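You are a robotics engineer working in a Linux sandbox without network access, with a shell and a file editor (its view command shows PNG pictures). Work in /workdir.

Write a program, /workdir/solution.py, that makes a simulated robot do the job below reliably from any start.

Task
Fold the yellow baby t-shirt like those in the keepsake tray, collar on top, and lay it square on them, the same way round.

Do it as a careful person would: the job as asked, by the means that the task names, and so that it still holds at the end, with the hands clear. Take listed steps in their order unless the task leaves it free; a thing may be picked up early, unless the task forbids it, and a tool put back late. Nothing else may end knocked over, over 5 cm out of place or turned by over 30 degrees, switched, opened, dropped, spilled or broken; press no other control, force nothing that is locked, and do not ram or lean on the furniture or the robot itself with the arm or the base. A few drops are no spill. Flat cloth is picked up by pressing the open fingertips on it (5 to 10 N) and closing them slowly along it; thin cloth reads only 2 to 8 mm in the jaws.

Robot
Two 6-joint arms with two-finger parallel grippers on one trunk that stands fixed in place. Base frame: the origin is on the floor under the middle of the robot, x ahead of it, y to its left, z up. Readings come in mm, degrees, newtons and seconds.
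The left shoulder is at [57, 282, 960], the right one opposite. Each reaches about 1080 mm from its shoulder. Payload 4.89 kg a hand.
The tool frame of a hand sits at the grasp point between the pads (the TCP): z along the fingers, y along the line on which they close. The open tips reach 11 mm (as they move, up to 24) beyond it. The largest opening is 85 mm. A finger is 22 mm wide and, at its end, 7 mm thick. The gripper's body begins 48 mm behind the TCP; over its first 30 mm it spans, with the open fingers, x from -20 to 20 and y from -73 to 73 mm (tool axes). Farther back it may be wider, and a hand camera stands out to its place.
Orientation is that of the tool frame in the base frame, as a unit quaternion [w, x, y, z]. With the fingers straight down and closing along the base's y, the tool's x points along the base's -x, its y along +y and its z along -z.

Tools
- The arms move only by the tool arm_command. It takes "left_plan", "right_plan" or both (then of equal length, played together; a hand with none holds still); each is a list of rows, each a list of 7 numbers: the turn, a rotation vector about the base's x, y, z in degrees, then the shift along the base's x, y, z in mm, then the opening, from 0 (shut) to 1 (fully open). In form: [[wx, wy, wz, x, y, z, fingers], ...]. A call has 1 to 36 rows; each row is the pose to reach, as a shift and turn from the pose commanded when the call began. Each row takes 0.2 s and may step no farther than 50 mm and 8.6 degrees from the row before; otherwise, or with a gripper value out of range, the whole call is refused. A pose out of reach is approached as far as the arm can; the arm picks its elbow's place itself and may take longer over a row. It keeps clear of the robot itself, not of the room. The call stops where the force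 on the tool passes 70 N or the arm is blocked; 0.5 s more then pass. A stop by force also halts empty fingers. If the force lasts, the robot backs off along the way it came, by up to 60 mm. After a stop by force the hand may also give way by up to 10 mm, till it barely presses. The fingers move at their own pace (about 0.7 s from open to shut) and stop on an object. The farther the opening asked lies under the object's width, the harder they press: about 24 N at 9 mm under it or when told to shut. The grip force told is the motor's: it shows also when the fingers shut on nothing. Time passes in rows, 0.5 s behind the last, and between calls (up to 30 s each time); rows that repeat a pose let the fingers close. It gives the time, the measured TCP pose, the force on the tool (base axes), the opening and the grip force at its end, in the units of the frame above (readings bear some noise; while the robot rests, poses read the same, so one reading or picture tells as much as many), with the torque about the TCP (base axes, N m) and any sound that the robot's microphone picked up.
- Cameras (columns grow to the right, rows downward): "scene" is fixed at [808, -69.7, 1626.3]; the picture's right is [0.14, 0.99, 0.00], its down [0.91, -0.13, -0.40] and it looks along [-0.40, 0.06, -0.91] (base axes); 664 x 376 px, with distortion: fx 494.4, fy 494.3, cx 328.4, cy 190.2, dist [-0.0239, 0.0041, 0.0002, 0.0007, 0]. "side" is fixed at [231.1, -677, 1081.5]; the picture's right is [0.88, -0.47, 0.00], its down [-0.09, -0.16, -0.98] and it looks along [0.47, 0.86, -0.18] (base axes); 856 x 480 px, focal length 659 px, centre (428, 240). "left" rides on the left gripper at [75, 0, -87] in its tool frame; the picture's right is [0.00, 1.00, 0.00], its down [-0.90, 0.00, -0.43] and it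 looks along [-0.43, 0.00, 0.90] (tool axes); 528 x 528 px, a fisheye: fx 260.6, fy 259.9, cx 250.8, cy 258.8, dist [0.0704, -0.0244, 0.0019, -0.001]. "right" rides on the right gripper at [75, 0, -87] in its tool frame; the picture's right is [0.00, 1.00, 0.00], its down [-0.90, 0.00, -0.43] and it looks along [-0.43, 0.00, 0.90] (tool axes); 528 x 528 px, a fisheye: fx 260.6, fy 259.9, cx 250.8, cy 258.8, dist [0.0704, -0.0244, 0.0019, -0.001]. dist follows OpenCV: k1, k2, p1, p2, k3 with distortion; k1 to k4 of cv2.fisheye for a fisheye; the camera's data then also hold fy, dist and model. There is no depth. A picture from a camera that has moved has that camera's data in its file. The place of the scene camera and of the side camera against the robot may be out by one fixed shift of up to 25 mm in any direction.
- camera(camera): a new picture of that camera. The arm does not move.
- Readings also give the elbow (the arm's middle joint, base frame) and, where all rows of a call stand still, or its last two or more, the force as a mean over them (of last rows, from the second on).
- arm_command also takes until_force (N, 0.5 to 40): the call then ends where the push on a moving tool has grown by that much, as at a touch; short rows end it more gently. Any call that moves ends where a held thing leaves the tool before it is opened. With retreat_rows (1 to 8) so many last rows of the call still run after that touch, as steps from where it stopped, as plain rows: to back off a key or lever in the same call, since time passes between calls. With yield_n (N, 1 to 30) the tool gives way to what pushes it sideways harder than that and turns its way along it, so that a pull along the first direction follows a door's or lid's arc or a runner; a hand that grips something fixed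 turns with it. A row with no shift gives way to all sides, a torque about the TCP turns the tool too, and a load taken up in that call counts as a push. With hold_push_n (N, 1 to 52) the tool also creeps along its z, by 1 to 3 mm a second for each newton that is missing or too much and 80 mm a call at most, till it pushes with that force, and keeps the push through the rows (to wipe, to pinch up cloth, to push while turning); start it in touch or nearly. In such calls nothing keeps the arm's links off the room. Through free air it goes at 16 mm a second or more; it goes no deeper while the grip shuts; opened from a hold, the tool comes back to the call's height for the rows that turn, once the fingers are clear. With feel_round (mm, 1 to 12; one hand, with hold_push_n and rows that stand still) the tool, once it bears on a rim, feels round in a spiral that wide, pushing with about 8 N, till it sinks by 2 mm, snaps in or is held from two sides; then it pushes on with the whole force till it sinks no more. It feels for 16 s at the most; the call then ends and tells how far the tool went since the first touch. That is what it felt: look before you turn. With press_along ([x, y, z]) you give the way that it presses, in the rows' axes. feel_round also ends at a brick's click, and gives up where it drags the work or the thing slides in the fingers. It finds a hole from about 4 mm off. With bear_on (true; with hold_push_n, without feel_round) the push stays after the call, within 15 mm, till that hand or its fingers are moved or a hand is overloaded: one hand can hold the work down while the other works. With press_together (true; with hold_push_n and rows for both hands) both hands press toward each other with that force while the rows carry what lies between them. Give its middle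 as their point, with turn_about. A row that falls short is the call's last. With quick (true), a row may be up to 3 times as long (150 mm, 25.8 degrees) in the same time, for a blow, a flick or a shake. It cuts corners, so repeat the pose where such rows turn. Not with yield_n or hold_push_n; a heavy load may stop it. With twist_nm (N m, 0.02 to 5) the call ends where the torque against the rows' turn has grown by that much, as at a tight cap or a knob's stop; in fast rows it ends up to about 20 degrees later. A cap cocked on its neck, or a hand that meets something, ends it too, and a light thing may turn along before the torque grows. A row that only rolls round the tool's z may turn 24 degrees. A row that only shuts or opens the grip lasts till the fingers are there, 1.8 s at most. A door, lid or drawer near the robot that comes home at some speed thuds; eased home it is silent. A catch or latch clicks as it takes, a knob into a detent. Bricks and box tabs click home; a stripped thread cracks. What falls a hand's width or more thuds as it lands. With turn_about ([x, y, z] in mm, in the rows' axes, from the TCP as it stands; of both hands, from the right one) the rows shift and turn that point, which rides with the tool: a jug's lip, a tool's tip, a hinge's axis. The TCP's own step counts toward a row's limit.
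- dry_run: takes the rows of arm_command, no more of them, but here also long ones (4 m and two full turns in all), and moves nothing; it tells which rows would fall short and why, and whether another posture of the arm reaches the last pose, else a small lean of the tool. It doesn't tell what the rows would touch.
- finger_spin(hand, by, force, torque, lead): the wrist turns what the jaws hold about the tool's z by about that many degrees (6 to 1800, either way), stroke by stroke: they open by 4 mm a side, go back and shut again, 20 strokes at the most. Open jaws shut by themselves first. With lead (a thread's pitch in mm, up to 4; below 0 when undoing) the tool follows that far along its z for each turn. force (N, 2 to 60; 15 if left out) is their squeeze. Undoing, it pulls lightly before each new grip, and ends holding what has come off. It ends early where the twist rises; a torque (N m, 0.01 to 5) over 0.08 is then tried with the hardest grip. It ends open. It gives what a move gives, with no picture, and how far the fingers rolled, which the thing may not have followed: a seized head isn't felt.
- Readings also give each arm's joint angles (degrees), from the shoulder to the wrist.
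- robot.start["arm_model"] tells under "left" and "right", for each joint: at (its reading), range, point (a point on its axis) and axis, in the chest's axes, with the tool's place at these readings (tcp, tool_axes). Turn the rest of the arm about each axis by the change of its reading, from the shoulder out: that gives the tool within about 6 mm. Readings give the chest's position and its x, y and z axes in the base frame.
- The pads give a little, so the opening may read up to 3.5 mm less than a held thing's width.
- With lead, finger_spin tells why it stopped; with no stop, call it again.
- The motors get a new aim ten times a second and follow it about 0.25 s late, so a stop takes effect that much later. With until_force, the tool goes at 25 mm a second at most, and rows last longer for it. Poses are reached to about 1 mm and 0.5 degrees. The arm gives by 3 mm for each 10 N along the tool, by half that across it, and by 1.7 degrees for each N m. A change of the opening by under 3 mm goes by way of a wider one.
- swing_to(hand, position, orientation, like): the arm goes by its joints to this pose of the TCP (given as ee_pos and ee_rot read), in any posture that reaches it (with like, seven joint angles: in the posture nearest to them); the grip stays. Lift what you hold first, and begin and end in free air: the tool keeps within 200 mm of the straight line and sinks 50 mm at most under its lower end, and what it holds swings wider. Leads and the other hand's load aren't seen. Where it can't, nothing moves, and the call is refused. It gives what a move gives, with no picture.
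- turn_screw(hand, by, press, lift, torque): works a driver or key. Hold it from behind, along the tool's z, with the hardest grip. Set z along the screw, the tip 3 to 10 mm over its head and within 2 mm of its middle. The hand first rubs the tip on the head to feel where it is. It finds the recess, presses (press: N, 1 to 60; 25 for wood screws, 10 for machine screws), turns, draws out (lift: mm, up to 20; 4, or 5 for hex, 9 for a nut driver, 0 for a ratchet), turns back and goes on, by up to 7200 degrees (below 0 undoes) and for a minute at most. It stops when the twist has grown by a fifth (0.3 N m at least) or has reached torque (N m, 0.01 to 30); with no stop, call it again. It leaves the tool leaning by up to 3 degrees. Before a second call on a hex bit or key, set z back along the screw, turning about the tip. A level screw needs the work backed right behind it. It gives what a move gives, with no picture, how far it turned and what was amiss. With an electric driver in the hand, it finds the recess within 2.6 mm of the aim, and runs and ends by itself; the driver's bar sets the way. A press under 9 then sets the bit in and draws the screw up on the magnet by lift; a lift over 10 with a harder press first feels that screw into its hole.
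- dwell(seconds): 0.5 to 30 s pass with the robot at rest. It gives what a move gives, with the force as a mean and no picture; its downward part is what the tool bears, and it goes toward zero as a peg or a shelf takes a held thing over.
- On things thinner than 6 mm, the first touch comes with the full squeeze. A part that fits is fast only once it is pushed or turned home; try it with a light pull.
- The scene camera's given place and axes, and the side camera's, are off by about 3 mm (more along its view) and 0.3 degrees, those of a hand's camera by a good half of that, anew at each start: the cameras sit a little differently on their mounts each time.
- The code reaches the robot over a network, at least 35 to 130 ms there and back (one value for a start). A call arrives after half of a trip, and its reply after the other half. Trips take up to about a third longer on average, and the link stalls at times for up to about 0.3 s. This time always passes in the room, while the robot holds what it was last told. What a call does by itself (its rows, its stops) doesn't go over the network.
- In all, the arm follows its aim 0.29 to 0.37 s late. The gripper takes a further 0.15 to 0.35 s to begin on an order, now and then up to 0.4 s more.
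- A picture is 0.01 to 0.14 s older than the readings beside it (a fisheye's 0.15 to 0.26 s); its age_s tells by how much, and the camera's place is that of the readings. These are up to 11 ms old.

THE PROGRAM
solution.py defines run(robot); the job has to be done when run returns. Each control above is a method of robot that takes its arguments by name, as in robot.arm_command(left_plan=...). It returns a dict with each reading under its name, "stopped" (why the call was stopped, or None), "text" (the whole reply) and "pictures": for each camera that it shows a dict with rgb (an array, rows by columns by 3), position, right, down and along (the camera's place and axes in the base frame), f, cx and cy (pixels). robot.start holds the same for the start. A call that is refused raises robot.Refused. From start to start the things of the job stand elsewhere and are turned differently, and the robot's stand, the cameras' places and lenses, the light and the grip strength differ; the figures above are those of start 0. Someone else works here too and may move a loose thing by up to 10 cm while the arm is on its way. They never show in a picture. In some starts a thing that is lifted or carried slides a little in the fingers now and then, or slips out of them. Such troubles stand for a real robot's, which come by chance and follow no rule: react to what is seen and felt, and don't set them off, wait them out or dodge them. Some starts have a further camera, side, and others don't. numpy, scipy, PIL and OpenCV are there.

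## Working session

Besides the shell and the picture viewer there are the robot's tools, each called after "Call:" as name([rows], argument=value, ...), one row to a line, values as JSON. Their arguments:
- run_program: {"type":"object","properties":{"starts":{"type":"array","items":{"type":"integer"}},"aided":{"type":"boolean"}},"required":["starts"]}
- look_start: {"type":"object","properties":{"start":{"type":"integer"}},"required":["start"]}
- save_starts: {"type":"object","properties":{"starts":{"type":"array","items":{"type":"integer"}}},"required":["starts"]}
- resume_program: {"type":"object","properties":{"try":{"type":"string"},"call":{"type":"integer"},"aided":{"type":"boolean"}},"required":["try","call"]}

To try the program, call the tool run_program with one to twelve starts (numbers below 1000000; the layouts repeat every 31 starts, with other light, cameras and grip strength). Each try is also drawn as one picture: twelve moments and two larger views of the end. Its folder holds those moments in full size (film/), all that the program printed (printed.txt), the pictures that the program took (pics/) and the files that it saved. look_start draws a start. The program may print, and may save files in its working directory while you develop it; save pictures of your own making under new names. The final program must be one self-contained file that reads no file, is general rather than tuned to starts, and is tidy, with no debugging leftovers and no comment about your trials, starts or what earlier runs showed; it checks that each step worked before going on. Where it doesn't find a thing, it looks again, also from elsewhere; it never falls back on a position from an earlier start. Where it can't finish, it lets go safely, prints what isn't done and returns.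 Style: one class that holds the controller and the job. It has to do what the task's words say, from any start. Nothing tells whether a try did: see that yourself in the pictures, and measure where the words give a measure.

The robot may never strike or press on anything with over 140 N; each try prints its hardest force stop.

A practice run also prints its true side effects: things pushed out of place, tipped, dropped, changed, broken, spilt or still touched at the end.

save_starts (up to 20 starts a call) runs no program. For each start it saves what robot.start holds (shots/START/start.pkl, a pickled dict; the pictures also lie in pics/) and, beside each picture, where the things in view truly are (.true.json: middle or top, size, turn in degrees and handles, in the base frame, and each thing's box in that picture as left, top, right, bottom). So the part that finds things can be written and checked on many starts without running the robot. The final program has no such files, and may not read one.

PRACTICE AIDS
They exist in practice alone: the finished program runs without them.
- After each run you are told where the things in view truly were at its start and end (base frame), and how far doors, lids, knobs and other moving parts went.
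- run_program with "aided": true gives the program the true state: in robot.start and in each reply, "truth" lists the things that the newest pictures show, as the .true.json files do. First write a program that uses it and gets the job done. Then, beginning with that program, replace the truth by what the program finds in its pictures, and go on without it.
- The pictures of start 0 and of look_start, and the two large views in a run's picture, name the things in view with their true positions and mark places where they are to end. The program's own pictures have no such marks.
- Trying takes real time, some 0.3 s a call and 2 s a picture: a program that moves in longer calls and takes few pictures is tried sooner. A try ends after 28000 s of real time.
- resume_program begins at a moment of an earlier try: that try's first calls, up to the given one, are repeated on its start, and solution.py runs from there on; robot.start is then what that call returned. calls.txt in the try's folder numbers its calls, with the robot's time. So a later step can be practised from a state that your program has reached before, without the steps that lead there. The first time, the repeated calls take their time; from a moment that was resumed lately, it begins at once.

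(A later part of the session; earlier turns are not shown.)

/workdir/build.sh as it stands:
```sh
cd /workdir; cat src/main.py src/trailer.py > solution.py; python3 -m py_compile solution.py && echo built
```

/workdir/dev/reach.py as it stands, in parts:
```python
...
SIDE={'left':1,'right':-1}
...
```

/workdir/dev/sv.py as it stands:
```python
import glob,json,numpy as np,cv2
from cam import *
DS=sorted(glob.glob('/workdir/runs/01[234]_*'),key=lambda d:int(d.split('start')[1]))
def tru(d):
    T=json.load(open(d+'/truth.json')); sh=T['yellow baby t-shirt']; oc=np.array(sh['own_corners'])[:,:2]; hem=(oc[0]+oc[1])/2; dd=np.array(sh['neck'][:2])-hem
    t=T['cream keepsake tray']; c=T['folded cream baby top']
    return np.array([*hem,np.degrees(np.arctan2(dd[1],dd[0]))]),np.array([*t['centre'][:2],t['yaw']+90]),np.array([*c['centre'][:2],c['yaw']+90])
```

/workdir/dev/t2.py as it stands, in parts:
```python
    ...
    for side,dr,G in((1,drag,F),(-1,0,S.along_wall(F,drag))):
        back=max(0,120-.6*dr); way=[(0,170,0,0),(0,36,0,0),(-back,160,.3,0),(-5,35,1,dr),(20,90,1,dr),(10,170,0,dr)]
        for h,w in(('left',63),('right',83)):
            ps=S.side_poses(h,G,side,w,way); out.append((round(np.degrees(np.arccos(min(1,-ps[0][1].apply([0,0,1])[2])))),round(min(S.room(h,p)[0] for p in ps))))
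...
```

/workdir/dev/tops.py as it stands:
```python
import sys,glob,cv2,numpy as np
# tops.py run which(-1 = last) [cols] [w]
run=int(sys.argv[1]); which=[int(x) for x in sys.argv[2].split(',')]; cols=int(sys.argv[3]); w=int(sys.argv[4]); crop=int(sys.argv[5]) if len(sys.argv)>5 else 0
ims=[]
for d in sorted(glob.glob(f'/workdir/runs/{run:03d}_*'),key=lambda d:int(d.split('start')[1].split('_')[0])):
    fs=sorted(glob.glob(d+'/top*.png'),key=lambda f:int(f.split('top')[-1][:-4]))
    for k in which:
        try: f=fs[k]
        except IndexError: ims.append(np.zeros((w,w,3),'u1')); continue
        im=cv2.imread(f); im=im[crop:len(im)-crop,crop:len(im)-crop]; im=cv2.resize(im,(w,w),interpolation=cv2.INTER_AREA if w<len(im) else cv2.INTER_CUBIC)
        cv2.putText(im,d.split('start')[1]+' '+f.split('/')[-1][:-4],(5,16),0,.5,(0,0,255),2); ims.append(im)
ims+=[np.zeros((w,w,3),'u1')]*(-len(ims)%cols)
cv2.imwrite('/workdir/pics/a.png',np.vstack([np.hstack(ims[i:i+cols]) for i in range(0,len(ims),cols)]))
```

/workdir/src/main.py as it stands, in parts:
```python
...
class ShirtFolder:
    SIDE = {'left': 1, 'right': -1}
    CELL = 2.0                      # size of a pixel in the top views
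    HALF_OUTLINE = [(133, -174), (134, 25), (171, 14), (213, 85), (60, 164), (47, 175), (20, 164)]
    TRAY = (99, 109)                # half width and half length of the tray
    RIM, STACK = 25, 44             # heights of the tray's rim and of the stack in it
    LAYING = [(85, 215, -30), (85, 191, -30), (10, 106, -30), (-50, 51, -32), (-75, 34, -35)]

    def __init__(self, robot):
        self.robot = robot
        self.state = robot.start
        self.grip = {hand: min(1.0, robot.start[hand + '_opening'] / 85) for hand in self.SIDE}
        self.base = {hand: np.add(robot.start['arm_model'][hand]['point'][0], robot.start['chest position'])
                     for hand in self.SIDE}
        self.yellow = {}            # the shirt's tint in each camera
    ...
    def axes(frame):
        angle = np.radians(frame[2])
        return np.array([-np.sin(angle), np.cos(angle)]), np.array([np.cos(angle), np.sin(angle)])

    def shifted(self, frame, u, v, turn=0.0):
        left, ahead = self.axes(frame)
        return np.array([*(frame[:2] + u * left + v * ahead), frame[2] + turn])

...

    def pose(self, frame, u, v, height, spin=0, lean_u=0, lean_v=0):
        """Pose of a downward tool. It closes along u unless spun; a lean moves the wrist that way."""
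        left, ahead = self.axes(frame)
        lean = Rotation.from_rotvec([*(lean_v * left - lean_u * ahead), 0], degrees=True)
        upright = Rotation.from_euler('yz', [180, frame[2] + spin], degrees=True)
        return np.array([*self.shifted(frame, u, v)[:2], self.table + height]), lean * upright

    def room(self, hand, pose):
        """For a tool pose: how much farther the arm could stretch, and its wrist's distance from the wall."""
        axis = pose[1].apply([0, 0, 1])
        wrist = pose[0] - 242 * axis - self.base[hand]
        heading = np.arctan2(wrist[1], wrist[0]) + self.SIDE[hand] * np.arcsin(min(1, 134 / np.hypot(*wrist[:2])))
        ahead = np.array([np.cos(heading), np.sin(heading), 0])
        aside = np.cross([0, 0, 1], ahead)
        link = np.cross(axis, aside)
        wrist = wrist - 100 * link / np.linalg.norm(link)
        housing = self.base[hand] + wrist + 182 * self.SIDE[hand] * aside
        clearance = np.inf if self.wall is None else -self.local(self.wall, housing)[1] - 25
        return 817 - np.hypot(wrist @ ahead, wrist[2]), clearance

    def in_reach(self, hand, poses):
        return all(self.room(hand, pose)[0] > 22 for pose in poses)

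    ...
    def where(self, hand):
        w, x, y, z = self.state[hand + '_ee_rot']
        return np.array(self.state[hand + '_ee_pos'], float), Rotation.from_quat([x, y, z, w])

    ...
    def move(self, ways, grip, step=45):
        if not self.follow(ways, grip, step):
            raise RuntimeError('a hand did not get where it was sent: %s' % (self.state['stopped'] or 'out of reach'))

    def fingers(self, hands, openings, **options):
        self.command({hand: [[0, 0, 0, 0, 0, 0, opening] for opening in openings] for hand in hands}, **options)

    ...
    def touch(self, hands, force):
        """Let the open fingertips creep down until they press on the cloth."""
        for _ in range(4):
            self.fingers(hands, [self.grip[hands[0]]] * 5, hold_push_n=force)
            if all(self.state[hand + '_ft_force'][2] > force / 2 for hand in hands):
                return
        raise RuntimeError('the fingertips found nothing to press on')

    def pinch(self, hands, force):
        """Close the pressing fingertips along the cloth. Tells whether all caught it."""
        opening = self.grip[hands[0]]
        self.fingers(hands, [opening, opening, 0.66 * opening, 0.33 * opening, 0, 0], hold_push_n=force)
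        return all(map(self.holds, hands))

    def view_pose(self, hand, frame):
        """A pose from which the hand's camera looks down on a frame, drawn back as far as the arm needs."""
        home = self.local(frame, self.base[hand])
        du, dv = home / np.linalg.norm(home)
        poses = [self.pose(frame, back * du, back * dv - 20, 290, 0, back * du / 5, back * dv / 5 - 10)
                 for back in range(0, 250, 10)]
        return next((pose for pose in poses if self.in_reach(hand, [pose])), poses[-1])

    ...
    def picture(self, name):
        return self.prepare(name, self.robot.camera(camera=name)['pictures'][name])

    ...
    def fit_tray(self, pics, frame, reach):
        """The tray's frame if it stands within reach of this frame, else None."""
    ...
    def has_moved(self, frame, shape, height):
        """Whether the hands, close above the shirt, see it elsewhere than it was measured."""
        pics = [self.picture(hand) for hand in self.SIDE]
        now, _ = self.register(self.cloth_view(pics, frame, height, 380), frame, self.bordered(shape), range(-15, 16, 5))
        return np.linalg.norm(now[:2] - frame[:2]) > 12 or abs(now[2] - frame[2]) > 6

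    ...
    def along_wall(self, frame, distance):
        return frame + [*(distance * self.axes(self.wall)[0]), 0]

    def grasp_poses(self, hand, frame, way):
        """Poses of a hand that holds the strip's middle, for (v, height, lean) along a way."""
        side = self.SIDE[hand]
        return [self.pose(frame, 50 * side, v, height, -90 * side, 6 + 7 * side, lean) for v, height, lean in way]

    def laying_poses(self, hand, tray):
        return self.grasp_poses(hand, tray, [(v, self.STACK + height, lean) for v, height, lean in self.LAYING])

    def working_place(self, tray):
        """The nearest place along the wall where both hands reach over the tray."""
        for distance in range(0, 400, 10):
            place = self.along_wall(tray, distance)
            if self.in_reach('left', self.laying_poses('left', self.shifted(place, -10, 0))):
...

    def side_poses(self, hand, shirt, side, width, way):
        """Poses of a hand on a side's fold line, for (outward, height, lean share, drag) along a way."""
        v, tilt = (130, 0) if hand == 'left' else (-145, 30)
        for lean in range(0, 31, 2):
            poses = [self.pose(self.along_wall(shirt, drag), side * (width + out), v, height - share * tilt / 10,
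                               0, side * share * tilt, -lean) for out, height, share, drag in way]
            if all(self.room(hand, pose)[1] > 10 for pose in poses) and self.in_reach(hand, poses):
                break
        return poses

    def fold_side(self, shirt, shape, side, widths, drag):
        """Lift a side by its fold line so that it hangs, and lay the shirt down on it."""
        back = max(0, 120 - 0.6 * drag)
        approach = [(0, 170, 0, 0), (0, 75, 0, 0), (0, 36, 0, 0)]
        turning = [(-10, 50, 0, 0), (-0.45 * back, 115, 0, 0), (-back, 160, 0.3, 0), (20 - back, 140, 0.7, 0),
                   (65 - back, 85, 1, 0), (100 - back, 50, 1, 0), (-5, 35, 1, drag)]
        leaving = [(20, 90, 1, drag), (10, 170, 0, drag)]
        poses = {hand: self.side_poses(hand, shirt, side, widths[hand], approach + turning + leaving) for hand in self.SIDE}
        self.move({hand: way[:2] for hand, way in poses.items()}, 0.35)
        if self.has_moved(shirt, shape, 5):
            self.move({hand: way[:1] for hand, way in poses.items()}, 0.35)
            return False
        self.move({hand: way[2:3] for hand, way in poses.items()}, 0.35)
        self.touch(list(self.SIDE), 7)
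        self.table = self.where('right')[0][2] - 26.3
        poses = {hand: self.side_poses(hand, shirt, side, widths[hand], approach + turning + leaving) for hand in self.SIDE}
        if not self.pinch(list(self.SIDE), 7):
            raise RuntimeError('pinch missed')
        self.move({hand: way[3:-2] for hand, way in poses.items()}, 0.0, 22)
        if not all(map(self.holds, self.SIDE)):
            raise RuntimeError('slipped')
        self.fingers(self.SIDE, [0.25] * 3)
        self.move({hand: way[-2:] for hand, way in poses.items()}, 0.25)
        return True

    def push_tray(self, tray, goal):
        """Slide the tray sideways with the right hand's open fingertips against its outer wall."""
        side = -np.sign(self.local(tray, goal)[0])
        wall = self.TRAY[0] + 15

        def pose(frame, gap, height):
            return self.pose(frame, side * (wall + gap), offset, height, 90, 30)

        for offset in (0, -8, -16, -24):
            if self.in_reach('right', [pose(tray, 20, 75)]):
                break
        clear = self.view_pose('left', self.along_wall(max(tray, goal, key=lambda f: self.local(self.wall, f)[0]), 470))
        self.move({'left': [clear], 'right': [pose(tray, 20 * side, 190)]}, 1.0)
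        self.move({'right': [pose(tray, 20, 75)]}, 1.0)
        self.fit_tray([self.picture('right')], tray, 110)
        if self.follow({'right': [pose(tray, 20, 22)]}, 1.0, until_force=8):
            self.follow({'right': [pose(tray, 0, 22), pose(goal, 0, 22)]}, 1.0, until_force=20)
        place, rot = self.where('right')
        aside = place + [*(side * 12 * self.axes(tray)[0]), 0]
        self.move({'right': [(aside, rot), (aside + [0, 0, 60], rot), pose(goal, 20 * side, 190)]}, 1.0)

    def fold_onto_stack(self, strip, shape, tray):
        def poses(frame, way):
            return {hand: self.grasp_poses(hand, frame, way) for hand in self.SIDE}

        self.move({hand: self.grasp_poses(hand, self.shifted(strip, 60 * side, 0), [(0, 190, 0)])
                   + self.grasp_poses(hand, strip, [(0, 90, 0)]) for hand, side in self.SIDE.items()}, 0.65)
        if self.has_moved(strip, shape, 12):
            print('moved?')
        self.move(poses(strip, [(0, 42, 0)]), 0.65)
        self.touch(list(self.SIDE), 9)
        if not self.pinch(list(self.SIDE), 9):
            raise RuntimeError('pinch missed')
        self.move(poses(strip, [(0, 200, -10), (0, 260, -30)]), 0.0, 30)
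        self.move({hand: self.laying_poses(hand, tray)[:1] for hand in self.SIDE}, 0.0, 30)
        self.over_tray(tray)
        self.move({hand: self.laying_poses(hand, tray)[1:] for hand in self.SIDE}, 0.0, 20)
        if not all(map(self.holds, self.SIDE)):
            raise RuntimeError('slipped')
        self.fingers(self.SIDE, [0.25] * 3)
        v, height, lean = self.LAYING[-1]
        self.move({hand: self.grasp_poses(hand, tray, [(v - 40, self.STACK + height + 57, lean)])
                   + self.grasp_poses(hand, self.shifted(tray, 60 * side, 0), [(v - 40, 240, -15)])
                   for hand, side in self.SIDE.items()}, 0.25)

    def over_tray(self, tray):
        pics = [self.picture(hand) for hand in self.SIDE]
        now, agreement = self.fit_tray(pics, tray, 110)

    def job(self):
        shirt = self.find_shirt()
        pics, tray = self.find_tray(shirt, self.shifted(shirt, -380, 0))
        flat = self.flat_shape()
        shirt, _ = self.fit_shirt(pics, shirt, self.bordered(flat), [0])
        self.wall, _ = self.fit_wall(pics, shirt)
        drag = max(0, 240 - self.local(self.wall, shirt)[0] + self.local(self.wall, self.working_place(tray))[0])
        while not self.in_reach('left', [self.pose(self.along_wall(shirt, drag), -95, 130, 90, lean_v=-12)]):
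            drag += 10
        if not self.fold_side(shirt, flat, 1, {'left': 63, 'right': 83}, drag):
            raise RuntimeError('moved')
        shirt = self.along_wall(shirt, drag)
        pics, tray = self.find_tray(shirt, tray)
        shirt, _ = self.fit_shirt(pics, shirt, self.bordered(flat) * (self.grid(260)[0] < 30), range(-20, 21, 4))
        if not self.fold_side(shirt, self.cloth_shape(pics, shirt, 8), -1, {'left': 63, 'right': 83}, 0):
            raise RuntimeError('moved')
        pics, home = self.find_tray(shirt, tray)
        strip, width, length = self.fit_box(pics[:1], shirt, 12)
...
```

```bash
cd /workdir; python3 - <<'E'
s=open('src/main.py').read()
def rep(a,b,n=1):
    global s
    assert s.count(a)>=1,a
    s=s.replace(a,b)
def between(a,b,new):
    global s
    i=s.index(a); j=s.index(b,i); s=s[:i]+new+s[j:]
between("    def pose(self","    def room(",'''    def pose(self, frame, u, v, height, spin=0, lean_u=0, lean_v=0, tips=22):
        """TCP pose of a downward tool whose fingertips, so far beyond the TCP, are at (u, v, height).

        The fingers close along u unless they are spun; a lean moves the wrist that way.
        """
        left, ahead = self.axes(frame)
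        lean = Rotation.from_rotvec([*(lean_v * left - lean_u * ahead), 0], degrees=True)
        rot = lean * Rotation.from_euler('yz', [180, frame[2] + spin], degrees=True)
        return np.array([*self.shifted(frame, u, v)[:2], self.table + height]) - rot.apply([0, 0, tips]), rot

''')
rep("return all(self.room(hand, pose)[0] > 22 for pose in poses)","return all(22 < self.room(hand, pose)[0] < 655 for pose in poses)")
rep("back * dv - 20, 290,","back * dv - 16, 268,")
rep("LAYING = [(85, 215, -30), (85, 191, -30), (10, 106, -30), (-50, 51, -32), (-75, 34, -35)]","LAYING = [(96, 205, -30), (96, 172, -30), (21, 87, -30), (-38, 32, -32), (-62, 16, -35)]")
rep("if all(self.state[hand + '_ft_force'][2] > force / 2 for hand in hands):","if all(self.state[hand + '_ft_force'][2] > 1.5 for hand in hands):")
between("    def grasp_poses(","    def laying_poses(",'''    def grasp_poses(self, hand, frame, way):
        """Poses of a hand on the strip's middle for a way of (v, height, lean). Near the trunk it leans less."""
        side, poses = self.SIDE[hand], []
        for v, height, wanted in way:
            for lean in range(wanted, 16):
                pose = self.pose(frame, 48 * side, v, height, -90 * side, 6 + 7 * side, lean)
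                if (pose[0] - pose[1].apply([0, 0, 242]))[0] > 340:
                    break
            poses.append(pose)
        return poses

''')
between("    def side_poses(","    def push_tray(",'''    def side_poses(self, hand, shirt, side, width, way):
        """Poses of a hand on a side's fold line, for (outward, height, lean share, drag) along a way."""
        v, tilt = (132, 0) if hand == 'left' else (-145, 30)
        for lean in sorted(range(-30, 31, 2), key=abs):
            poses = [self.pose(self.along_wall(shirt, drag), side * (width + out), v, height, 0, side * share * tilt, lean)
                     for out, height, share, drag in way]
            if all(self.room(hand, pose)[1] > 10 for pose in poses) and self.in_reach(hand, poses):
                return poses
        raise RuntimeError('the %s hand has no room to fold the side' % hand)

    def fold_side(self, shirt, shape, side, widths, drag):
        """Lift a side by its fold line so that it hangs, and lay the shirt down on it."""
        back = max(0, 120 - 0.6 * drag)
        approach = [(0, 148, 0, 0), (0, 53, 0, 0), (0, 14, 0, 0)]
        turning = [(-10, 28, 0, 0), (-0.45 * back, 93, 0, 0), (-back, 138, 0.3, 0), (15 - back, 118, 0.7, 0),
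                   (58 - back, 63, 1, 0), (93 - back, 28, 1, 0), (0, 13, 1, drag)]
        leaving = [(22, 68, 1, drag), (15, 148, 0, drag)]
        poses = {hand: self.side_poses(hand, shirt, side, widths[hand], approach + turning + leaving) for hand in self.SIDE}
        self.move({hand: way[:2] for hand, way in poses.items()}, 0.35)
        if self.has_moved(shirt, shape, 5):
            self.move({hand: way[:1] for hand, way in poses.items()}, 0.35)
            return False
        self.move({hand: way[2:3] for hand, way in poses.items()}, 0.35)
        self.touch(list(self.SIDE), 7)
        if not self.pinch(list(self.SIDE), 7):
            raise RuntimeError('pinch missed')
        self.table = self.where('right')[0][2] - 26.3
        poses = {hand: self.side_poses(hand, shirt, side, widths[hand], approach + turning + leaving) for hand in self.SIDE}
        self.move({hand: way[3:-2] for hand, way in poses.items()}, 0.0, 22)
        if not all(map(self.holds, self.SIDE)):
            raise RuntimeError('slipped')
        self.fingers(self.SIDE, [0.25] * 3)
        self.move({hand: way[-2:] for hand, way in poses.items()}, 0.25)
        return True

''')
rep("offset, height, 90, 30)","offset, height, 90, 30, tips=0)")
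rep("        self.move({'right': [pose(tray, 20, 75)]}, 1.0)\n        self.fit_tray([self.picture('right')], tray, 110)\n","        self.fit_tray([self.picture('right')], tray, 110)\n        self.move({'right': [pose(tray, 20, 75)]}, 1.0)\n")
between("        self.move({hand: self.grasp_poses(hand, self.shifted(strip, 60","    def over_tray(",'''        self.move({hand: self.grasp_poses(hand, self.shifted(strip, 60 * side, 0), [(9, 168, 0)])
                   + self.grasp_poses(hand, strip, [(9, 68, 0)]) for hand, side in self.SIDE.items()}, 0.65)
        if self.has_moved(strip, shape, 12):
            print('moved?')
        self.move(poses(strip, [(9, 16, 0)]), 0.65)
        self.touch(list(self.SIDE), 9)
        if not self.pinch(list(self.SIDE), 9):
            raise RuntimeError('pinch missed')
        self.move(poses(strip, [(9, 180, -10), (15, 245, -30)]), 0.0, 30)
        self.move({hand: self.laying_poses(hand, tray)[:1] for hand in self.SIDE}, 0.0, 30)
        self.over_tray(tray)
        self.move({hand: self.laying_poses(hand, tray)[1:] for hand in self.SIDE}, 0.0, 20)
        if not all(map(self.holds, self.SIDE)):
            raise RuntimeError('slipped')
        self.fingers(self.SIDE, [0.25] * 3)
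        self.move({hand: [(place - rot.apply([0, 0, 60]), rot)]
                   + self.grasp_poses(hand, self.shifted(tray, 60 * side, 0), [(-60, 220, -15)])
                   for hand, side in self.SIDE.items() for place, rot in [self.where(hand)]}, 0.25)

''')
rep("drag = max(0, 240 -","drag = max(25, 240 -")
rep("-95, 130, 90, lean_v=-12","-95, 132, 68, lean_v=-12")
rep("{'left': 63, 'right': 83}","{'left': 68, 'right': 73}")
open('src/main.py','w').write(s)
E
bash build.sh; cd dev; python3 - <<'E'
s=open('t2.py').read()
s=s.replace("max(0, 240","max(25, 240").replace("-95, 130, 90","-95, 132, 68").replace("way=[(0,170,0,0),(0,36,0,0),(-back,160,.3,0),(-5,35,1,dr),(20,90,1,dr),(10,170,0,dr)]","way=[(0,148,0,0),(0,14,0,0),(-back,138,.3,0),(58-back,63,1,0),(93-back,28,1,0),(0,13,1,dr),(22,68,1,dr),(15,148,0,dr)]").replace("('left',63),('right',83)","('left',68),('right',73)")
s=s[:s.index(",'push'")]+",[round(np.degrees(np.arccos(-S.laying_poses('right',W)[i][1].apply([0,0,1])[2]))) for i in(0,2,4)])\n"
open('t2.py','w').write(s)
E
python3 t2.py | awk '$1==1||$1==8||$1==48||$1==50||$1==6||$1==54'
```

```text
built
1 shift 160 drag 25 25 [(12, 107), (0, 280), (12, 86), (0, 241)] lay [[36.0, 77.0], [60.0, 419.0]] [30, 30, 35]
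6 shift 40 drag 25 25 [(0, 143), (0, 194), (0, 124), (0, 233)] lay [[34.0, 166.0], [36.0, 499.0]] [30, 30, 35]
8 shift 240 drag 115 155 [(20, 24), (0, 362), (12, 25), (0, 497)] lay [[35.0, 218.0], [504.0, 515.0]] [30, 22, 4]
48 shift 240 drag 131 131 [(10, 23), (0, 418), (6, 24), (2, 537)] lay [[40.0, 200.0], [474.0, 458.0]] [30, 30, 14]
50 shift 230 drag 74 74 [(12, 28), (0, 377), (10, 26), (12, 497)] lay [[39.0, 207.0], [497.0, 493.0]] [30, 25, 7]
54 shift 120 drag 25 25 [(14, 120), (0, 272), (16, 100), (0, 195)] lay [[39.0, 124.0], [84.0, 457.0]] [30, 30, 35]
```

Call:
run_program(starts=[124,125,126,127,128,129,130,132,141,143,144,149])

```text
start 124: the program ran to its end; ended at 122 s after 64 calls; force stops 0; side effects: none; picture: runs/018_start124/film.png
truly, at the start (base frame, mm): yellow baby t-shirt middle [641.0, 64.0, 742.0], its own corners (two of the hem, then the upper outer ends) [[418.0, 24.0, 742.0], [614.0, -161.0, 744.0], [853.0, -15.0, 743.0], [549.0, 271.0, 743.0]], the middle of its top edge [751.0, 181.0, 742.0], 100% lying open; folded cream baby top middle [877.0, -264.0, 774.0], turned -34.0 degrees; folded blue baby top middle [876.0, -254.0, 754.0], turned -36.0 degrees; cream keepsake tray middle [877.0, -259.0, 752.0], turned -35.0 degrees
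truly, at the end (base frame, mm): yellow baby t-shirt middle [875.0, -263.0, 800.0], its own corners (two of the hem, then the upper outer ends) [[902.0, -161.0, 785.0], [955.0, -221.0, 794.0], [860.0, -239.0, 799.0], [912.0, -278.0, 798.0]], the middle of its top edge [919.0, -196.0, 799.0], 25% lying open; folded cream baby top middle [878.0, -264.0, 774.0], turned -34.0 degrees; folded blue baby top middle [877.0, -254.0, 754.0], turned -36.0 degrees; cream keepsake tray middle [878.0, -259.0, 752.0], turned -35.0 degrees; green twine spool middle [1184.0, -244.0, 765.0], turned 135.0 degrees
box [1.1, 3.0] 2.3 [142.0, 172.0] [142, 142, 140, 136, 132, 112]
box [-0.2, 3.0] 2.47 [144.0, 172.0] [142, 142, 138, 136, 132, 118]

start 125: the program ran to its end; ended at 134 s after 64 calls; force stops 0; side effects: none; picture: runs/018_start125/film.png
truly, at the start (base frame, mm): yellow baby t-shirt middle [689.0, 26.0, 742.0], its own corners (two of the hem, then the upper outer ends) [[464.0, 8.0, 742.0], [641.0, -195.0, 744.0], [893.0, -74.0, 743.0], [618.0, 241.0, 743.0]], the middle of its top edge [811.0, 131.0, 742.0], 100% lying open; folded cream baby top middle [961.0, -249.0, 774.0], turned -49.0 degrees; folded blue baby top middle [967.0, -248.0, 754.0], turned -50.0 degrees; cream keepsake tray middle [963.0, -245.0, 752.0], turned -50.0 degrees
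truly, at the end (base frame, mm): yellow baby t-shirt middle [954.0, -250.0, 799.0], its own corners (two of the hem, then the upper outer ends) [[1004.0, -156.0, 795.0], [1026.0, -234.0, 804.0], [946.0, -220.0, 796.0], [996.0, -274.0, 799.0]], the middle of its top edge [1012.0, -191.0, 799.0], 27% lying open; folded cream baby top middle [962.0, -251.0, 774.0], turned -49.0 degrees; folded blue baby top middle [968.0, -250.0, 754.0], turned -51.0 degrees; cream keepsake tray middle [963.0, -246.0, 752.0], turned -50.0 degrees; green twine spool middle [1220.0, -279.0, 765.0], turned 135.0 degrees
box [1.8, 2.0] 0.7 [164.0, 174.0] [150, 162, 156, 148, 140, 140]
box [1.1, 1.0] 0.33 [162.0, 174.0] [152, 162, 156, 148, 140, 140]

start 126: the program ran to its end; ended at 127 s after 65 calls; force stops 0; side effects: none; picture: runs/018_start126/film.png
truly, at the start (base frame, mm): yellow baby t-shirt middle [634.0, 122.0, 742.0], its own corners (two of the hem, then the upper outer ends) [[407.0, 121.0, 742.0], [569.0, -94.0, 744.0], [829.0, 8.0, 743.0], [578.0, 342.0, 743.0]], the middle of its top edge [762.0, 219.0, 742.0], 100% lying open
truly, at the end (base frame, mm): yellow baby t-shirt middle [892.0, -169.0, 799.0], its own corners (two of the hem, then the upper outer ends) [[894.0, -51.0, 789.0], [976.0, -129.0, 795.0], [936.0, -185.0, 794.0], [908.0, -191.0, 803.0]], the middle of its top edge [949.0, -107.0, 797.0], 27% lying open; folded cream baby top middle [900.0, -166.0, 774.0], turned -44.0 degrees; folded blue baby top middle [903.0, -162.0, 754.0], turned -45.0 degrees; cream keepsake tray middle [900.0, -162.0, 752.0], turned -45.0 degrees; green twine spool middle [1184.0, -173.0, 765.0], turned 135.0 degrees
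box [7.4, -0.9] 6.1 [162.0, 182.0] [152, 156, 154, 146, 138, 84]
box [5.4, -3.0] 5.21 [162.0, 182.0] [152, 156, 152, 144, 138, 82]

start 127: the program ran to its end; ended at 130 s after 64 calls; force stops 0; side effects: none; picture: runs/018_start127/film.png
truly, at the start (base frame, mm): yellow baby t-shirt middle [688.0, -11.0, 742.0], its own corners (two of the hem, then the upper outer ends) [[462.0, -5.0, 742.0], [616.0, -226.0, 744.0], [880.0, -132.0, 743.0], [640.0, 210.0, 743.0]], the middle of its top edge [820.0, 81.0, 742.0], 100% lying open
truly, at the end (base frame, mm): yellow baby t-shirt middle [955.0, -244.0, 800.0], its own corners (two of the hem, then the upper outer ends) [[1003.0, -164.0, 791.0], [1036.0, -232.0, 794.0], [948.0, -198.0, 800.0], [986.0, -245.0, 797.0]], the middle of its top edge [1016.0, -189.0, 799.0], 27% lying open; folded cream baby top middle [960.0, -245.0, 774.0], turned -55.0 degrees; folded blue baby top middle [969.0, -247.0, 754.0], turned -56.0 degrees; cream keepsake tray middle [961.0, -241.0, 752.0], turned -55.0 degrees; green twine spool middle [1220.0, -279.0, 765.0], turned 135.0 degrees
box [0.6, 1.0] 3.03 [158.0, 170.0] [152, 158, 152, 146, 138, 126]
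box [-0.5, 0.0] 2.82 [158.0, 170.0] [152, 158, 152, 146, 138, 112]

start 128: the program ran to its end; ended at 128 s after 65 calls; force stops 0; side effects: none; picture: runs/018_start128/film.png
truly, at the start (base frame, mm): yellow baby t-shirt middle [659.0, 58.0, 742.0], its own corners (two of the hem, then the upper outer ends) [[452.0, -36.0, 742.0], [688.0, -167.0, 744.0], [884.0, 32.0, 743.0], [519.0, 236.0, 743.0]], the middle of its top edge [737.0, 198.0, 742.0], 100% lying open; folded cream baby top middle [869.0, -265.0, 774.0], turned -55.0 degrees; folded blue baby top middle [878.0, -267.0, 754.0], turned -56.0 degrees; cream keepsake tray middle [871.0, -261.0, 752.0], turned -55.0 degrees
truly, at the end (base frame, mm): yellow baby t-shirt middle [860.0, -265.0, 799.0], its own corners (two of the hem, then the upper outer ends) [[920.0, -175.0, 788.0], [954.0, -247.0, 797.0], [857.0, -245.0, 798.0], [891.0, -299.0, 794.0]], the middle of its top edge [926.0, -220.0, 796.0], 26% lying open; folded cream baby top middle [868.0, -266.0, 774.0], turned -55.0 degrees; folded blue baby top middle [877.0, -267.0, 754.0], turned -56.0 degrees; cream keepsake tray middle [870.0, -261.0, 752.0], turned -55.0 degrees; green twine spool middle [1184.0, -244.0, 765.0], turned 135.0 degrees
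box [2.1, -0.0] -1.31 [150.0, 174.0] [148, 138, 136, 130, 130, 126]
box [3.0, 1.0] -3.06 [152.0, 174.0] [148, 138, 136, 132, 130, 124]

start 129: the program ran to its end; ended at 115 s after 64 calls; force stops 0; side effects: none; picture: runs/018_start129/film.png
truly, at the start (base frame, mm): yellow baby t-shirt middle [577.0, 72.0, 742.0], its own corners (two of the hem, then the upper outer ends) [[354.0, 29.0, 742.0], [552.0, -153.0, 744.0], [790.0, -5.0, 743.0], [482.0, 278.0, 743.0]], the middle of its top edge [686.0, 190.0, 742.0], 100% lying open; folded cream baby top middle [839.0, -223.0, 774.0], turned -37.0 degrees; folded blue baby top middle [839.0, -213.0, 754.0], turned -38.0 degrees; cream keepsake tray middle [839.0, -218.0, 752.0], turned -38.0 degrees
truly, at the end (base frame, mm): yellow baby t-shirt middle [836.0, -224.0, 799.0], its own corners (two of the hem, then the upper outer ends) [[861.0, -119.0, 793.0], [910.0, -185.0, 797.0], [831.0, -196.0, 796.0], [877.0, -227.0, 799.0]], the middle of its top edge [886.0, -160.0, 799.0], 26% lying open; folded cream baby top middle [840.0, -221.0, 774.0], turned -37.0 degrees; folded blue baby top middle [840.0, -212.0, 754.0], turned -39.0 degrees; cream keepsake tray middle [840.0, -216.0, 752.0], turned -38.0 degrees; green twine spool middle [1149.0, -209.0, 765.0], turned 135.0 degrees
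box [-1.0, 1.0] 0.22 [160.0, 174.0] [158, 158, 150, 144, 138, 130]
box [-1.5, 0.0] 0.24 [160.0, 174.0] [158, 158, 150, 144, 138, 128]

start 130: the program ran to its end; ended at 115 s after 65 calls; force stops 0; side effects: none; picture: runs/018_start130/film.png
truly, at the start (base frame, mm): yellow baby t-shirt middle [664.0, 136.0, 742.0], its own corners (two of the hem, then the upper outer ends) [[438.0, 124.0, 742.0], [609.0, -84.0, 744.0], [865.0, 31.0, 743.0], [598.0, 353.0, 743.0]], the middle of its top edge [788.0, 238.0, 742.0], 100% lying open
truly, at the end (base frame, mm): yellow baby t-shirt middle [894.0, -145.0, 799.0], its own corners (two of the hem, then the upper outer ends) [[940.0, -48.0, 789.0], [995.0, -119.0, 800.0], [882.0, -110.0, 798.0], [935.0, -154.0, 793.0]], the middle of its top edge [949.0, -91.0, 800.0], 27% lying open; folded cream baby top middle [899.0, -145.0, 774.0], turned -46.0 degrees; folded blue baby top middle [903.0, -142.0, 754.0], turned -47.0 degrees; cream keepsake tray middle [899.0, -140.0, 752.0], turned -47.0 degrees; green twine spool middle [1220.0, -138.0, 765.0], turned 135.0 degrees
box [2.6, 4.0] 1.68 [164.0, 176.0] [152, 162, 156, 148, 140, 132]
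box [2.5, 3.0] 0.88 [164.0, 178.0] [150, 162, 156, 148, 140, 130]

start 132: the program ran to its end; ended at 148 s after 70 calls; force stops 0; side effects: none; picture: runs/018_start132/film.png
truly, at the start (base frame, mm): yellow baby t-shirt middle [531.0, -350.0, 742.0], its own corners (two of the hem, then the upper outer ends) [[348.0, -216.0, 742.0], [350.0, -486.0, 744.0], [620.0, -558.0, 743.0], [617.0, -140.0, 743.0]], the middle of its top edge [692.0, -349.0, 742.0], 100% lying open; folded cream baby top middle [416.0, -719.0, 774.0], turned -86.0 degrees; folded blue baby top middle [423.0, -716.0, 754.0], turned -88.0 degrees; cream keepsake tray middle [419.0, -716.0, 752.0], turned -87.0 degrees
truly, at the end (base frame, mm): yellow baby t-shirt middle [405.0, -718.0, 798.0], its own corners (two of the hem, then the upper outer ends) [[497.0, -660.0, 788.0], [492.0, -754.0, 791.0], [419.0, -696.0, 797.0], [422.0, -776.0, 794.0]], the middle of its top edge [488.0, -713.0, 788.0], 26% lying open; folded cream baby top middle [416.0, -723.0, 774.0], turned -87.0 degrees; folded blue baby top middle [424.0, -720.0, 754.0], turned -88.0 degrees; cream keepsake tray middle [420.0, -720.0, 752.0], turned -88.0 degrees; green twine spool middle [665.0, -910.0, 765.0], turned 90.0 degrees
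box [1.7, -4.0] 1.92 [156.0, 168.0] [154, 152, 144, 138, 134, 124]
box [17.3, -4.0] 0.69 [156.0, 166.0] [156, 154, 148, 142, 138, 132]

start 141: the program ran to its end; ended at 142 s after 64 calls; force stops 0; side effects: none; picture: runs/018_start141/film.png
truly, at the start (base frame, mm): yellow baby t-shirt middle [479.0, -345.0, 742.0], its own corners (two of the hem, then the upper outer ends) [[290.0, -220.0, 742.0], [304.0, -489.0, 744.0], [578.0, -549.0, 743.0], [555.0, -131.0, 743.0]], the middle of its top edge [639.0, -336.0, 742.0], 100% lying open; folded cream baby top middle [453.0, -698.0, 774.0], turned -80.0 degrees; folded blue baby top middle [459.0, -690.0, 754.0], turned -81.0 degrees; cream keepsake tray middle [456.0, -694.0, 752.0], turned -80.0 degrees
truly, at the end (base frame, mm): yellow baby t-shirt middle [446.0, -700.0, 797.0], its own corners (two of the hem, then the upper outer ends) [[534.0, -658.0, 794.0], [538.0, -725.0, 792.0], [457.0, -678.0, 796.0], [468.0, -754.0, 794.0]], the middle of its top edge [529.0, -683.0, 793.0], 26% lying open; folded cream baby top middle [455.0, -702.0, 774.0], turned -80.0 degrees; folded blue baby top middle [462.0, -694.0, 754.0], turned -81.0 degrees; cream keepsake tray middle [458.0, -698.0, 752.0], turned -81.0 degrees; green twine spool middle [665.0, -910.0, 765.0], turned 90.0 degrees
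box [-2.2, -2.0] -1.21 [148.0, 176.0] [144, 146, 144, 142, 136, 130]
box [-1.9, -1.0] -1.15 [148.0, 176.0] [144, 146, 144, 142, 134, 130]

start 143: the program ran to its end; ended at 130 s after 64 calls; force stops 0; side effects: none; picture: runs/018_start143/film.png
truly, at the start (base frame, mm): yellow baby t-shirt middle [473.0, -301.0, 742.0], its own corners (two of the hem, then the upper outer ends) [[314.0, -139.0, 742.0], [272.0, -405.0, 744.0], [526.0, -521.0, 743.0], [592.0, -108.0, 743.0]], the middle of its top edge [631.0, -326.0, 742.0], 100% lying open; folded cream baby top middle [429.0, -698.0, 774.0], turned -86.0 degrees; folded blue baby top middle [436.0, -695.0, 754.0], turned -87.0 degrees; cream keepsake tray middle [432.0, -695.0, 752.0], turned -87.0 degrees; green twine spool middle [665.0, -910.0, 765.0], turned 90.0 degrees
truly, at the end (base frame, mm): yellow baby t-shirt middle [418.0, -705.0, 798.0], its own corners (two of the hem, then the upper outer ends) [[503.0, -675.0, 795.0], [504.0, -737.0, 805.0], [433.0, -682.0, 796.0], [432.0, -753.0, 793.0]], the middle of its top edge [504.0, -696.0, 800.0], 26% lying open; folded cream baby top middle [430.0, -704.0, 774.0], turned -86.0 degrees; folded blue baby top middle [437.0, -701.0, 754.0], turned -88.0 degrees; cream keepsake tray middle [433.0, -701.0, 752.0], turned -87.0 degrees; green twine spool middle [665.0, -910.0, 765.0], turned 90.0 degrees
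box [-3.9, -3.0] 0.48 [148.0, 182.0] [146, 144, 144, 140, 138, 128]
box [-4.2, -2.0] 1.07 [150.0, 182.0] [146, 144, 142, 140, 138, 130]

start 144: the program ran to its end; ended at 135 s after 67 calls; force stops 0; side effects: none; picture: runs/018_start144/film.png
truly, at the start (base frame, mm): yellow baby t-shirt middle [676.0, -28.0, 742.0], its own corners (two of the hem, then the upper outer ends) [[452.0, -60.0, 742.0], [641.0, -251.0, 744.0], [886.0, -115.0, 743.0], [592.0, 182.0, 743.0]], the middle of its top edge [791.0, 85.0, 742.0], 100% lying open; folded cream baby top middle [943.0, -337.0, 774.0], turned -55.0 degrees; folded blue baby top middle [952.0, -339.0, 754.0], turned -57.0 degrees; cream keepsake tray middle [944.0, -332.0, 752.0], turned -56.0 degrees
truly, at the end (base frame, mm): yellow baby t-shirt middle [931.0, -342.0, 798.0], its own corners (two of the hem, then the upper outer ends) [[974.0, -240.0, 796.0], [1027.0, -325.0, 794.0], [931.0, -318.0, 796.0], [974.0, -370.0, 796.0]], the middle of its top edge [1000.0, -295.0, 796.0], 28% lying open; folded cream baby top middle [942.0, -338.0, 774.0], turned -55.0 degrees; folded blue baby top middle [951.0, -340.0, 754.0], turned -57.0 degrees; cream keepsake tray middle [943.0, -334.0, 752.0], turned -56.0 degrees
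box [1.3, -7.0] 1.24 [158.0, 178.0] [154, 152, 152, 146, 142, 132]
box [0.8, -7.0] 1.19 [156.0, 180.0] [152, 152, 152, 148, 142, 134]

start 149: the program ran to its end; ended at 121 s after 64 calls; force stops 0; side effects: none; picture: runs/018_start149/film.png
truly, at the start (base frame, mm): yellow baby t-shirt middle [655.0, 131.0, 742.0], its own corners (two of the hem, then the upper outer ends) [[429.0, 118.0, 742.0], [601.0, -89.0, 744.0], [856.0, 27.0, 743.0], [588.0, 348.0, 743.0]], the middle of its top edge [778.0, 234.0, 742.0], 100% lying open; folded cream baby top middle [902.0, -177.0, 774.0], turned -36.0 degrees; folded blue baby top middle [902.0, -167.0, 754.0], turned -38.0 degrees; cream keepsake tray middle [902.0, -172.0, 752.0], turned -37.0 degrees
truly, at the end (base frame, mm): yellow baby t-shirt middle [898.0, -178.0, 798.0], its own corners (two of the hem, then the upper outer ends) [[906.0, -70.0, 790.0], [973.0, -124.0, 794.0], [887.0, -157.0, 795.0], [949.0, -189.0, 797.0]], the middle of its top edge [944.0, -112.0, 799.0], 27% lying open; folded cream baby top middle [902.0, -177.0, 774.0], turned -36.0 degrees; folded blue baby top middle [902.0, -167.0, 754.0], turned -38.0 degrees; cream keepsake tray middle [902.0, -173.0, 752.0], turned -37.0 degrees; green twine spool middle [1220.0, -138.0, 765.0], turned 135.0 degrees
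box [0.5, 1.0] 3.37 [160.0, 170.0] [156, 150, 150, 144, 138, 138]
box [0.6, 3.1] 5.99 [162.0, 170.0] [156, 152, 150, 144, 138, 138]
```

```bash
cd /workdir; cat > dev/summ.sh <<'E'
cd /workdir; R=$(printf %03d $1)
grep -E "STOP|TEXT|REFUSED" runs/${R}_*/log.txt | cut -c1-260 | head -20
for d in runs/${R}_*; do echo ${d#*start} $(grep -E "fit_tray.*110\]" $d/log.txt | python3 -c "
import sys,re,numpy as np
for l in sys.stdin:
    n=list(map(float,re.findall(r'-?\d+\.?\d*',l.split('fit_tray')[1]))); print('d%.0f/%.1f q%.2f'%(np.hypot(n[4]-n[0],n[5]-n[1]),n[6]-n[2],n[7]),end=' | ')") mv$(grep -c "has_moved.*True" $d/log.txt) $(grep -E "<pinch" $d/log.txt | grep -o " o[0-9.]* g[0-9]*" | tr -d '\n o'| sed 's/g\([0-9]*\)\([0-9]\.\)/g\1 \2/g') $(grep -m1 "edges" $d/log.txt | cut -c12-); done
E
bash dev/summ.sh 18; python3 dev/tops.py 18 -1 4 400 85
```

```text
124 d2/0.0 q0.34 | d2/0.0 q0.51 | d2/0.0 q0.32 | mv0 3.2g29 3.6g18 2.8g29 3.8g28 6.6g23 7.7g22 rel [-10.3, -3.0] -0.68 edges 132:67/-65 74:65/-65 16:67/-69 -42:71/-71 -102:71/-71 -160:73/-73
125 d12/0.0 q0.31 | d54/6.0 q0.06 | d3/0.0 q0.24 | mv0 3.4g41 3.3g41 3.3g14 3.3g32 6.8g26 6.8g29 rel [-9.4, -5.0] -0.54 edges 130:69/-67 72:67/-67 16:69/-69 -42:69/-69 -100:71/-69 -158:73/-71
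126 d2/0.0 q0.37 | d2/-0.5 q0.46 | d0/0.0 q0.34 | mv0 3.2g43 3.8g32 3.8g15 4.0g16 6.4g34 7.0g34 rel [-9.0, -6.0] -0.03 edges 128:65/-61 72:65/-67 16:67/-67 -40:69/-69 -98:69/-69 -154:71/-71
127 d3/0.5 q0.31 | d26/6.5 q0.14 | d12/0.0 q0.40 | mv0 2.5g43 2.9g33 3.5g42 3.0g43 6.4g28 7.0g29 rel [-12.8, -7.0] -1.36 edges 128:71/-65 72:67/-67 14:67/-69 -44:71/-69 -100:71/-71 -158:71/-73
128 d4/0.5 q0.34 | d5/-0.5 q0.37 | d2/0.0 q0.25 | mv0 2.8g25 3.8g23 3.3g12 3.1g36 6.7g18 7.1g23 rel [-14.0, -6.0] -1.62 edges 128:63/-57 72:63/-61 16:63/-65 -40:67/-67 -98:71/-69 -154:71/-73
129 d80/0.0 q0.11 | d22/-0.5 q0.24 | d2/0.0 q0.39 | mv0 3.3g28 3.1g33 3.1g28 3.4g31 6.9g24 6.7g28 rel [-9.7, -5.0] -0.47 edges 128:69/-67 72:69/-69 14:69/-69 -44:69/-71 -100:71/-71 -158:73/-73
130 d4/0.0 q0.31 | d2/0.5 q0.47 | d4/0.0 q0.27 | mv0 3.4g14 3.2g34 2.7g41 3.2g41 6.5g26 7.5g28 rel [-8.7, -6.0] -0.49 edges 130:69/-65 72:69/-69 16:69/-69 -42:71/-71 -100:71/-71 -158:73/-71
132 d21/-1.5 q0.36 | d4/0.0 q0.41 | d4/0.0 q0.32 | mv0 3.3g13 3.1g32 3.0g29 3.1g41 7.0g34 6.4g21 rel [-13.0, -4.0] -0.86 edges 128:65/-65 72:65/-65 14:65/-67 -42:69/-69 -98:69/-69 -156:71/-71
141 d92/1.5 q0.11 | d4/0.0 q0.40 | d4/0.0 q0.28 | mv0 2.9g34 3.2g34 3.3g14 3.3g17 6.9g25 6.5g34 rel [-10.3, -6.0] -0.4 edges 128:67/-63 72:69/-69 14:69/-69 -44:71/-69 -100:71/-71 -158:71/-71
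143 d12/0.0 q0.29 | d4/-2.0 q0.29 | d16/0.0 q0.26 | mv0 3.1g36 3.4g36 2.6g36 3.5g23 7.5g26 7.5g22 rel [-10.2, -8.0] -0.11 edges 128:65/-65 72:67/-67 14:69/-69 -42:69/-69 -98:69/-69 -156:71/-71
144 d6/2.0 q0.24 | d17/-19.5 q0.07 | d15/0.0 q0.25 | mv0 3.2g25 3.5g25 3.7g10 3.5g25 7.1g18 9.6g23 rel [-7.2, -4.0] -0.19 edges 130:69/-65 72:67/-67 16:69/-69 -42:71/-69 -100:71/-71 -158:73/-71
149 d14/0.0 q0.29 | d4/-0.5 q0.42 | d2/0.0 q0.49 | mv0 3.4g21 4.3g12 3.1g33 3.6g26 6.7g21 6.6g23 rel [-8.2, -3.0] 0.32 edges 132:71/-69 74:69/-69 16:69/-71 -42:69/-69 -102:71/-71 -160:73/-73
```

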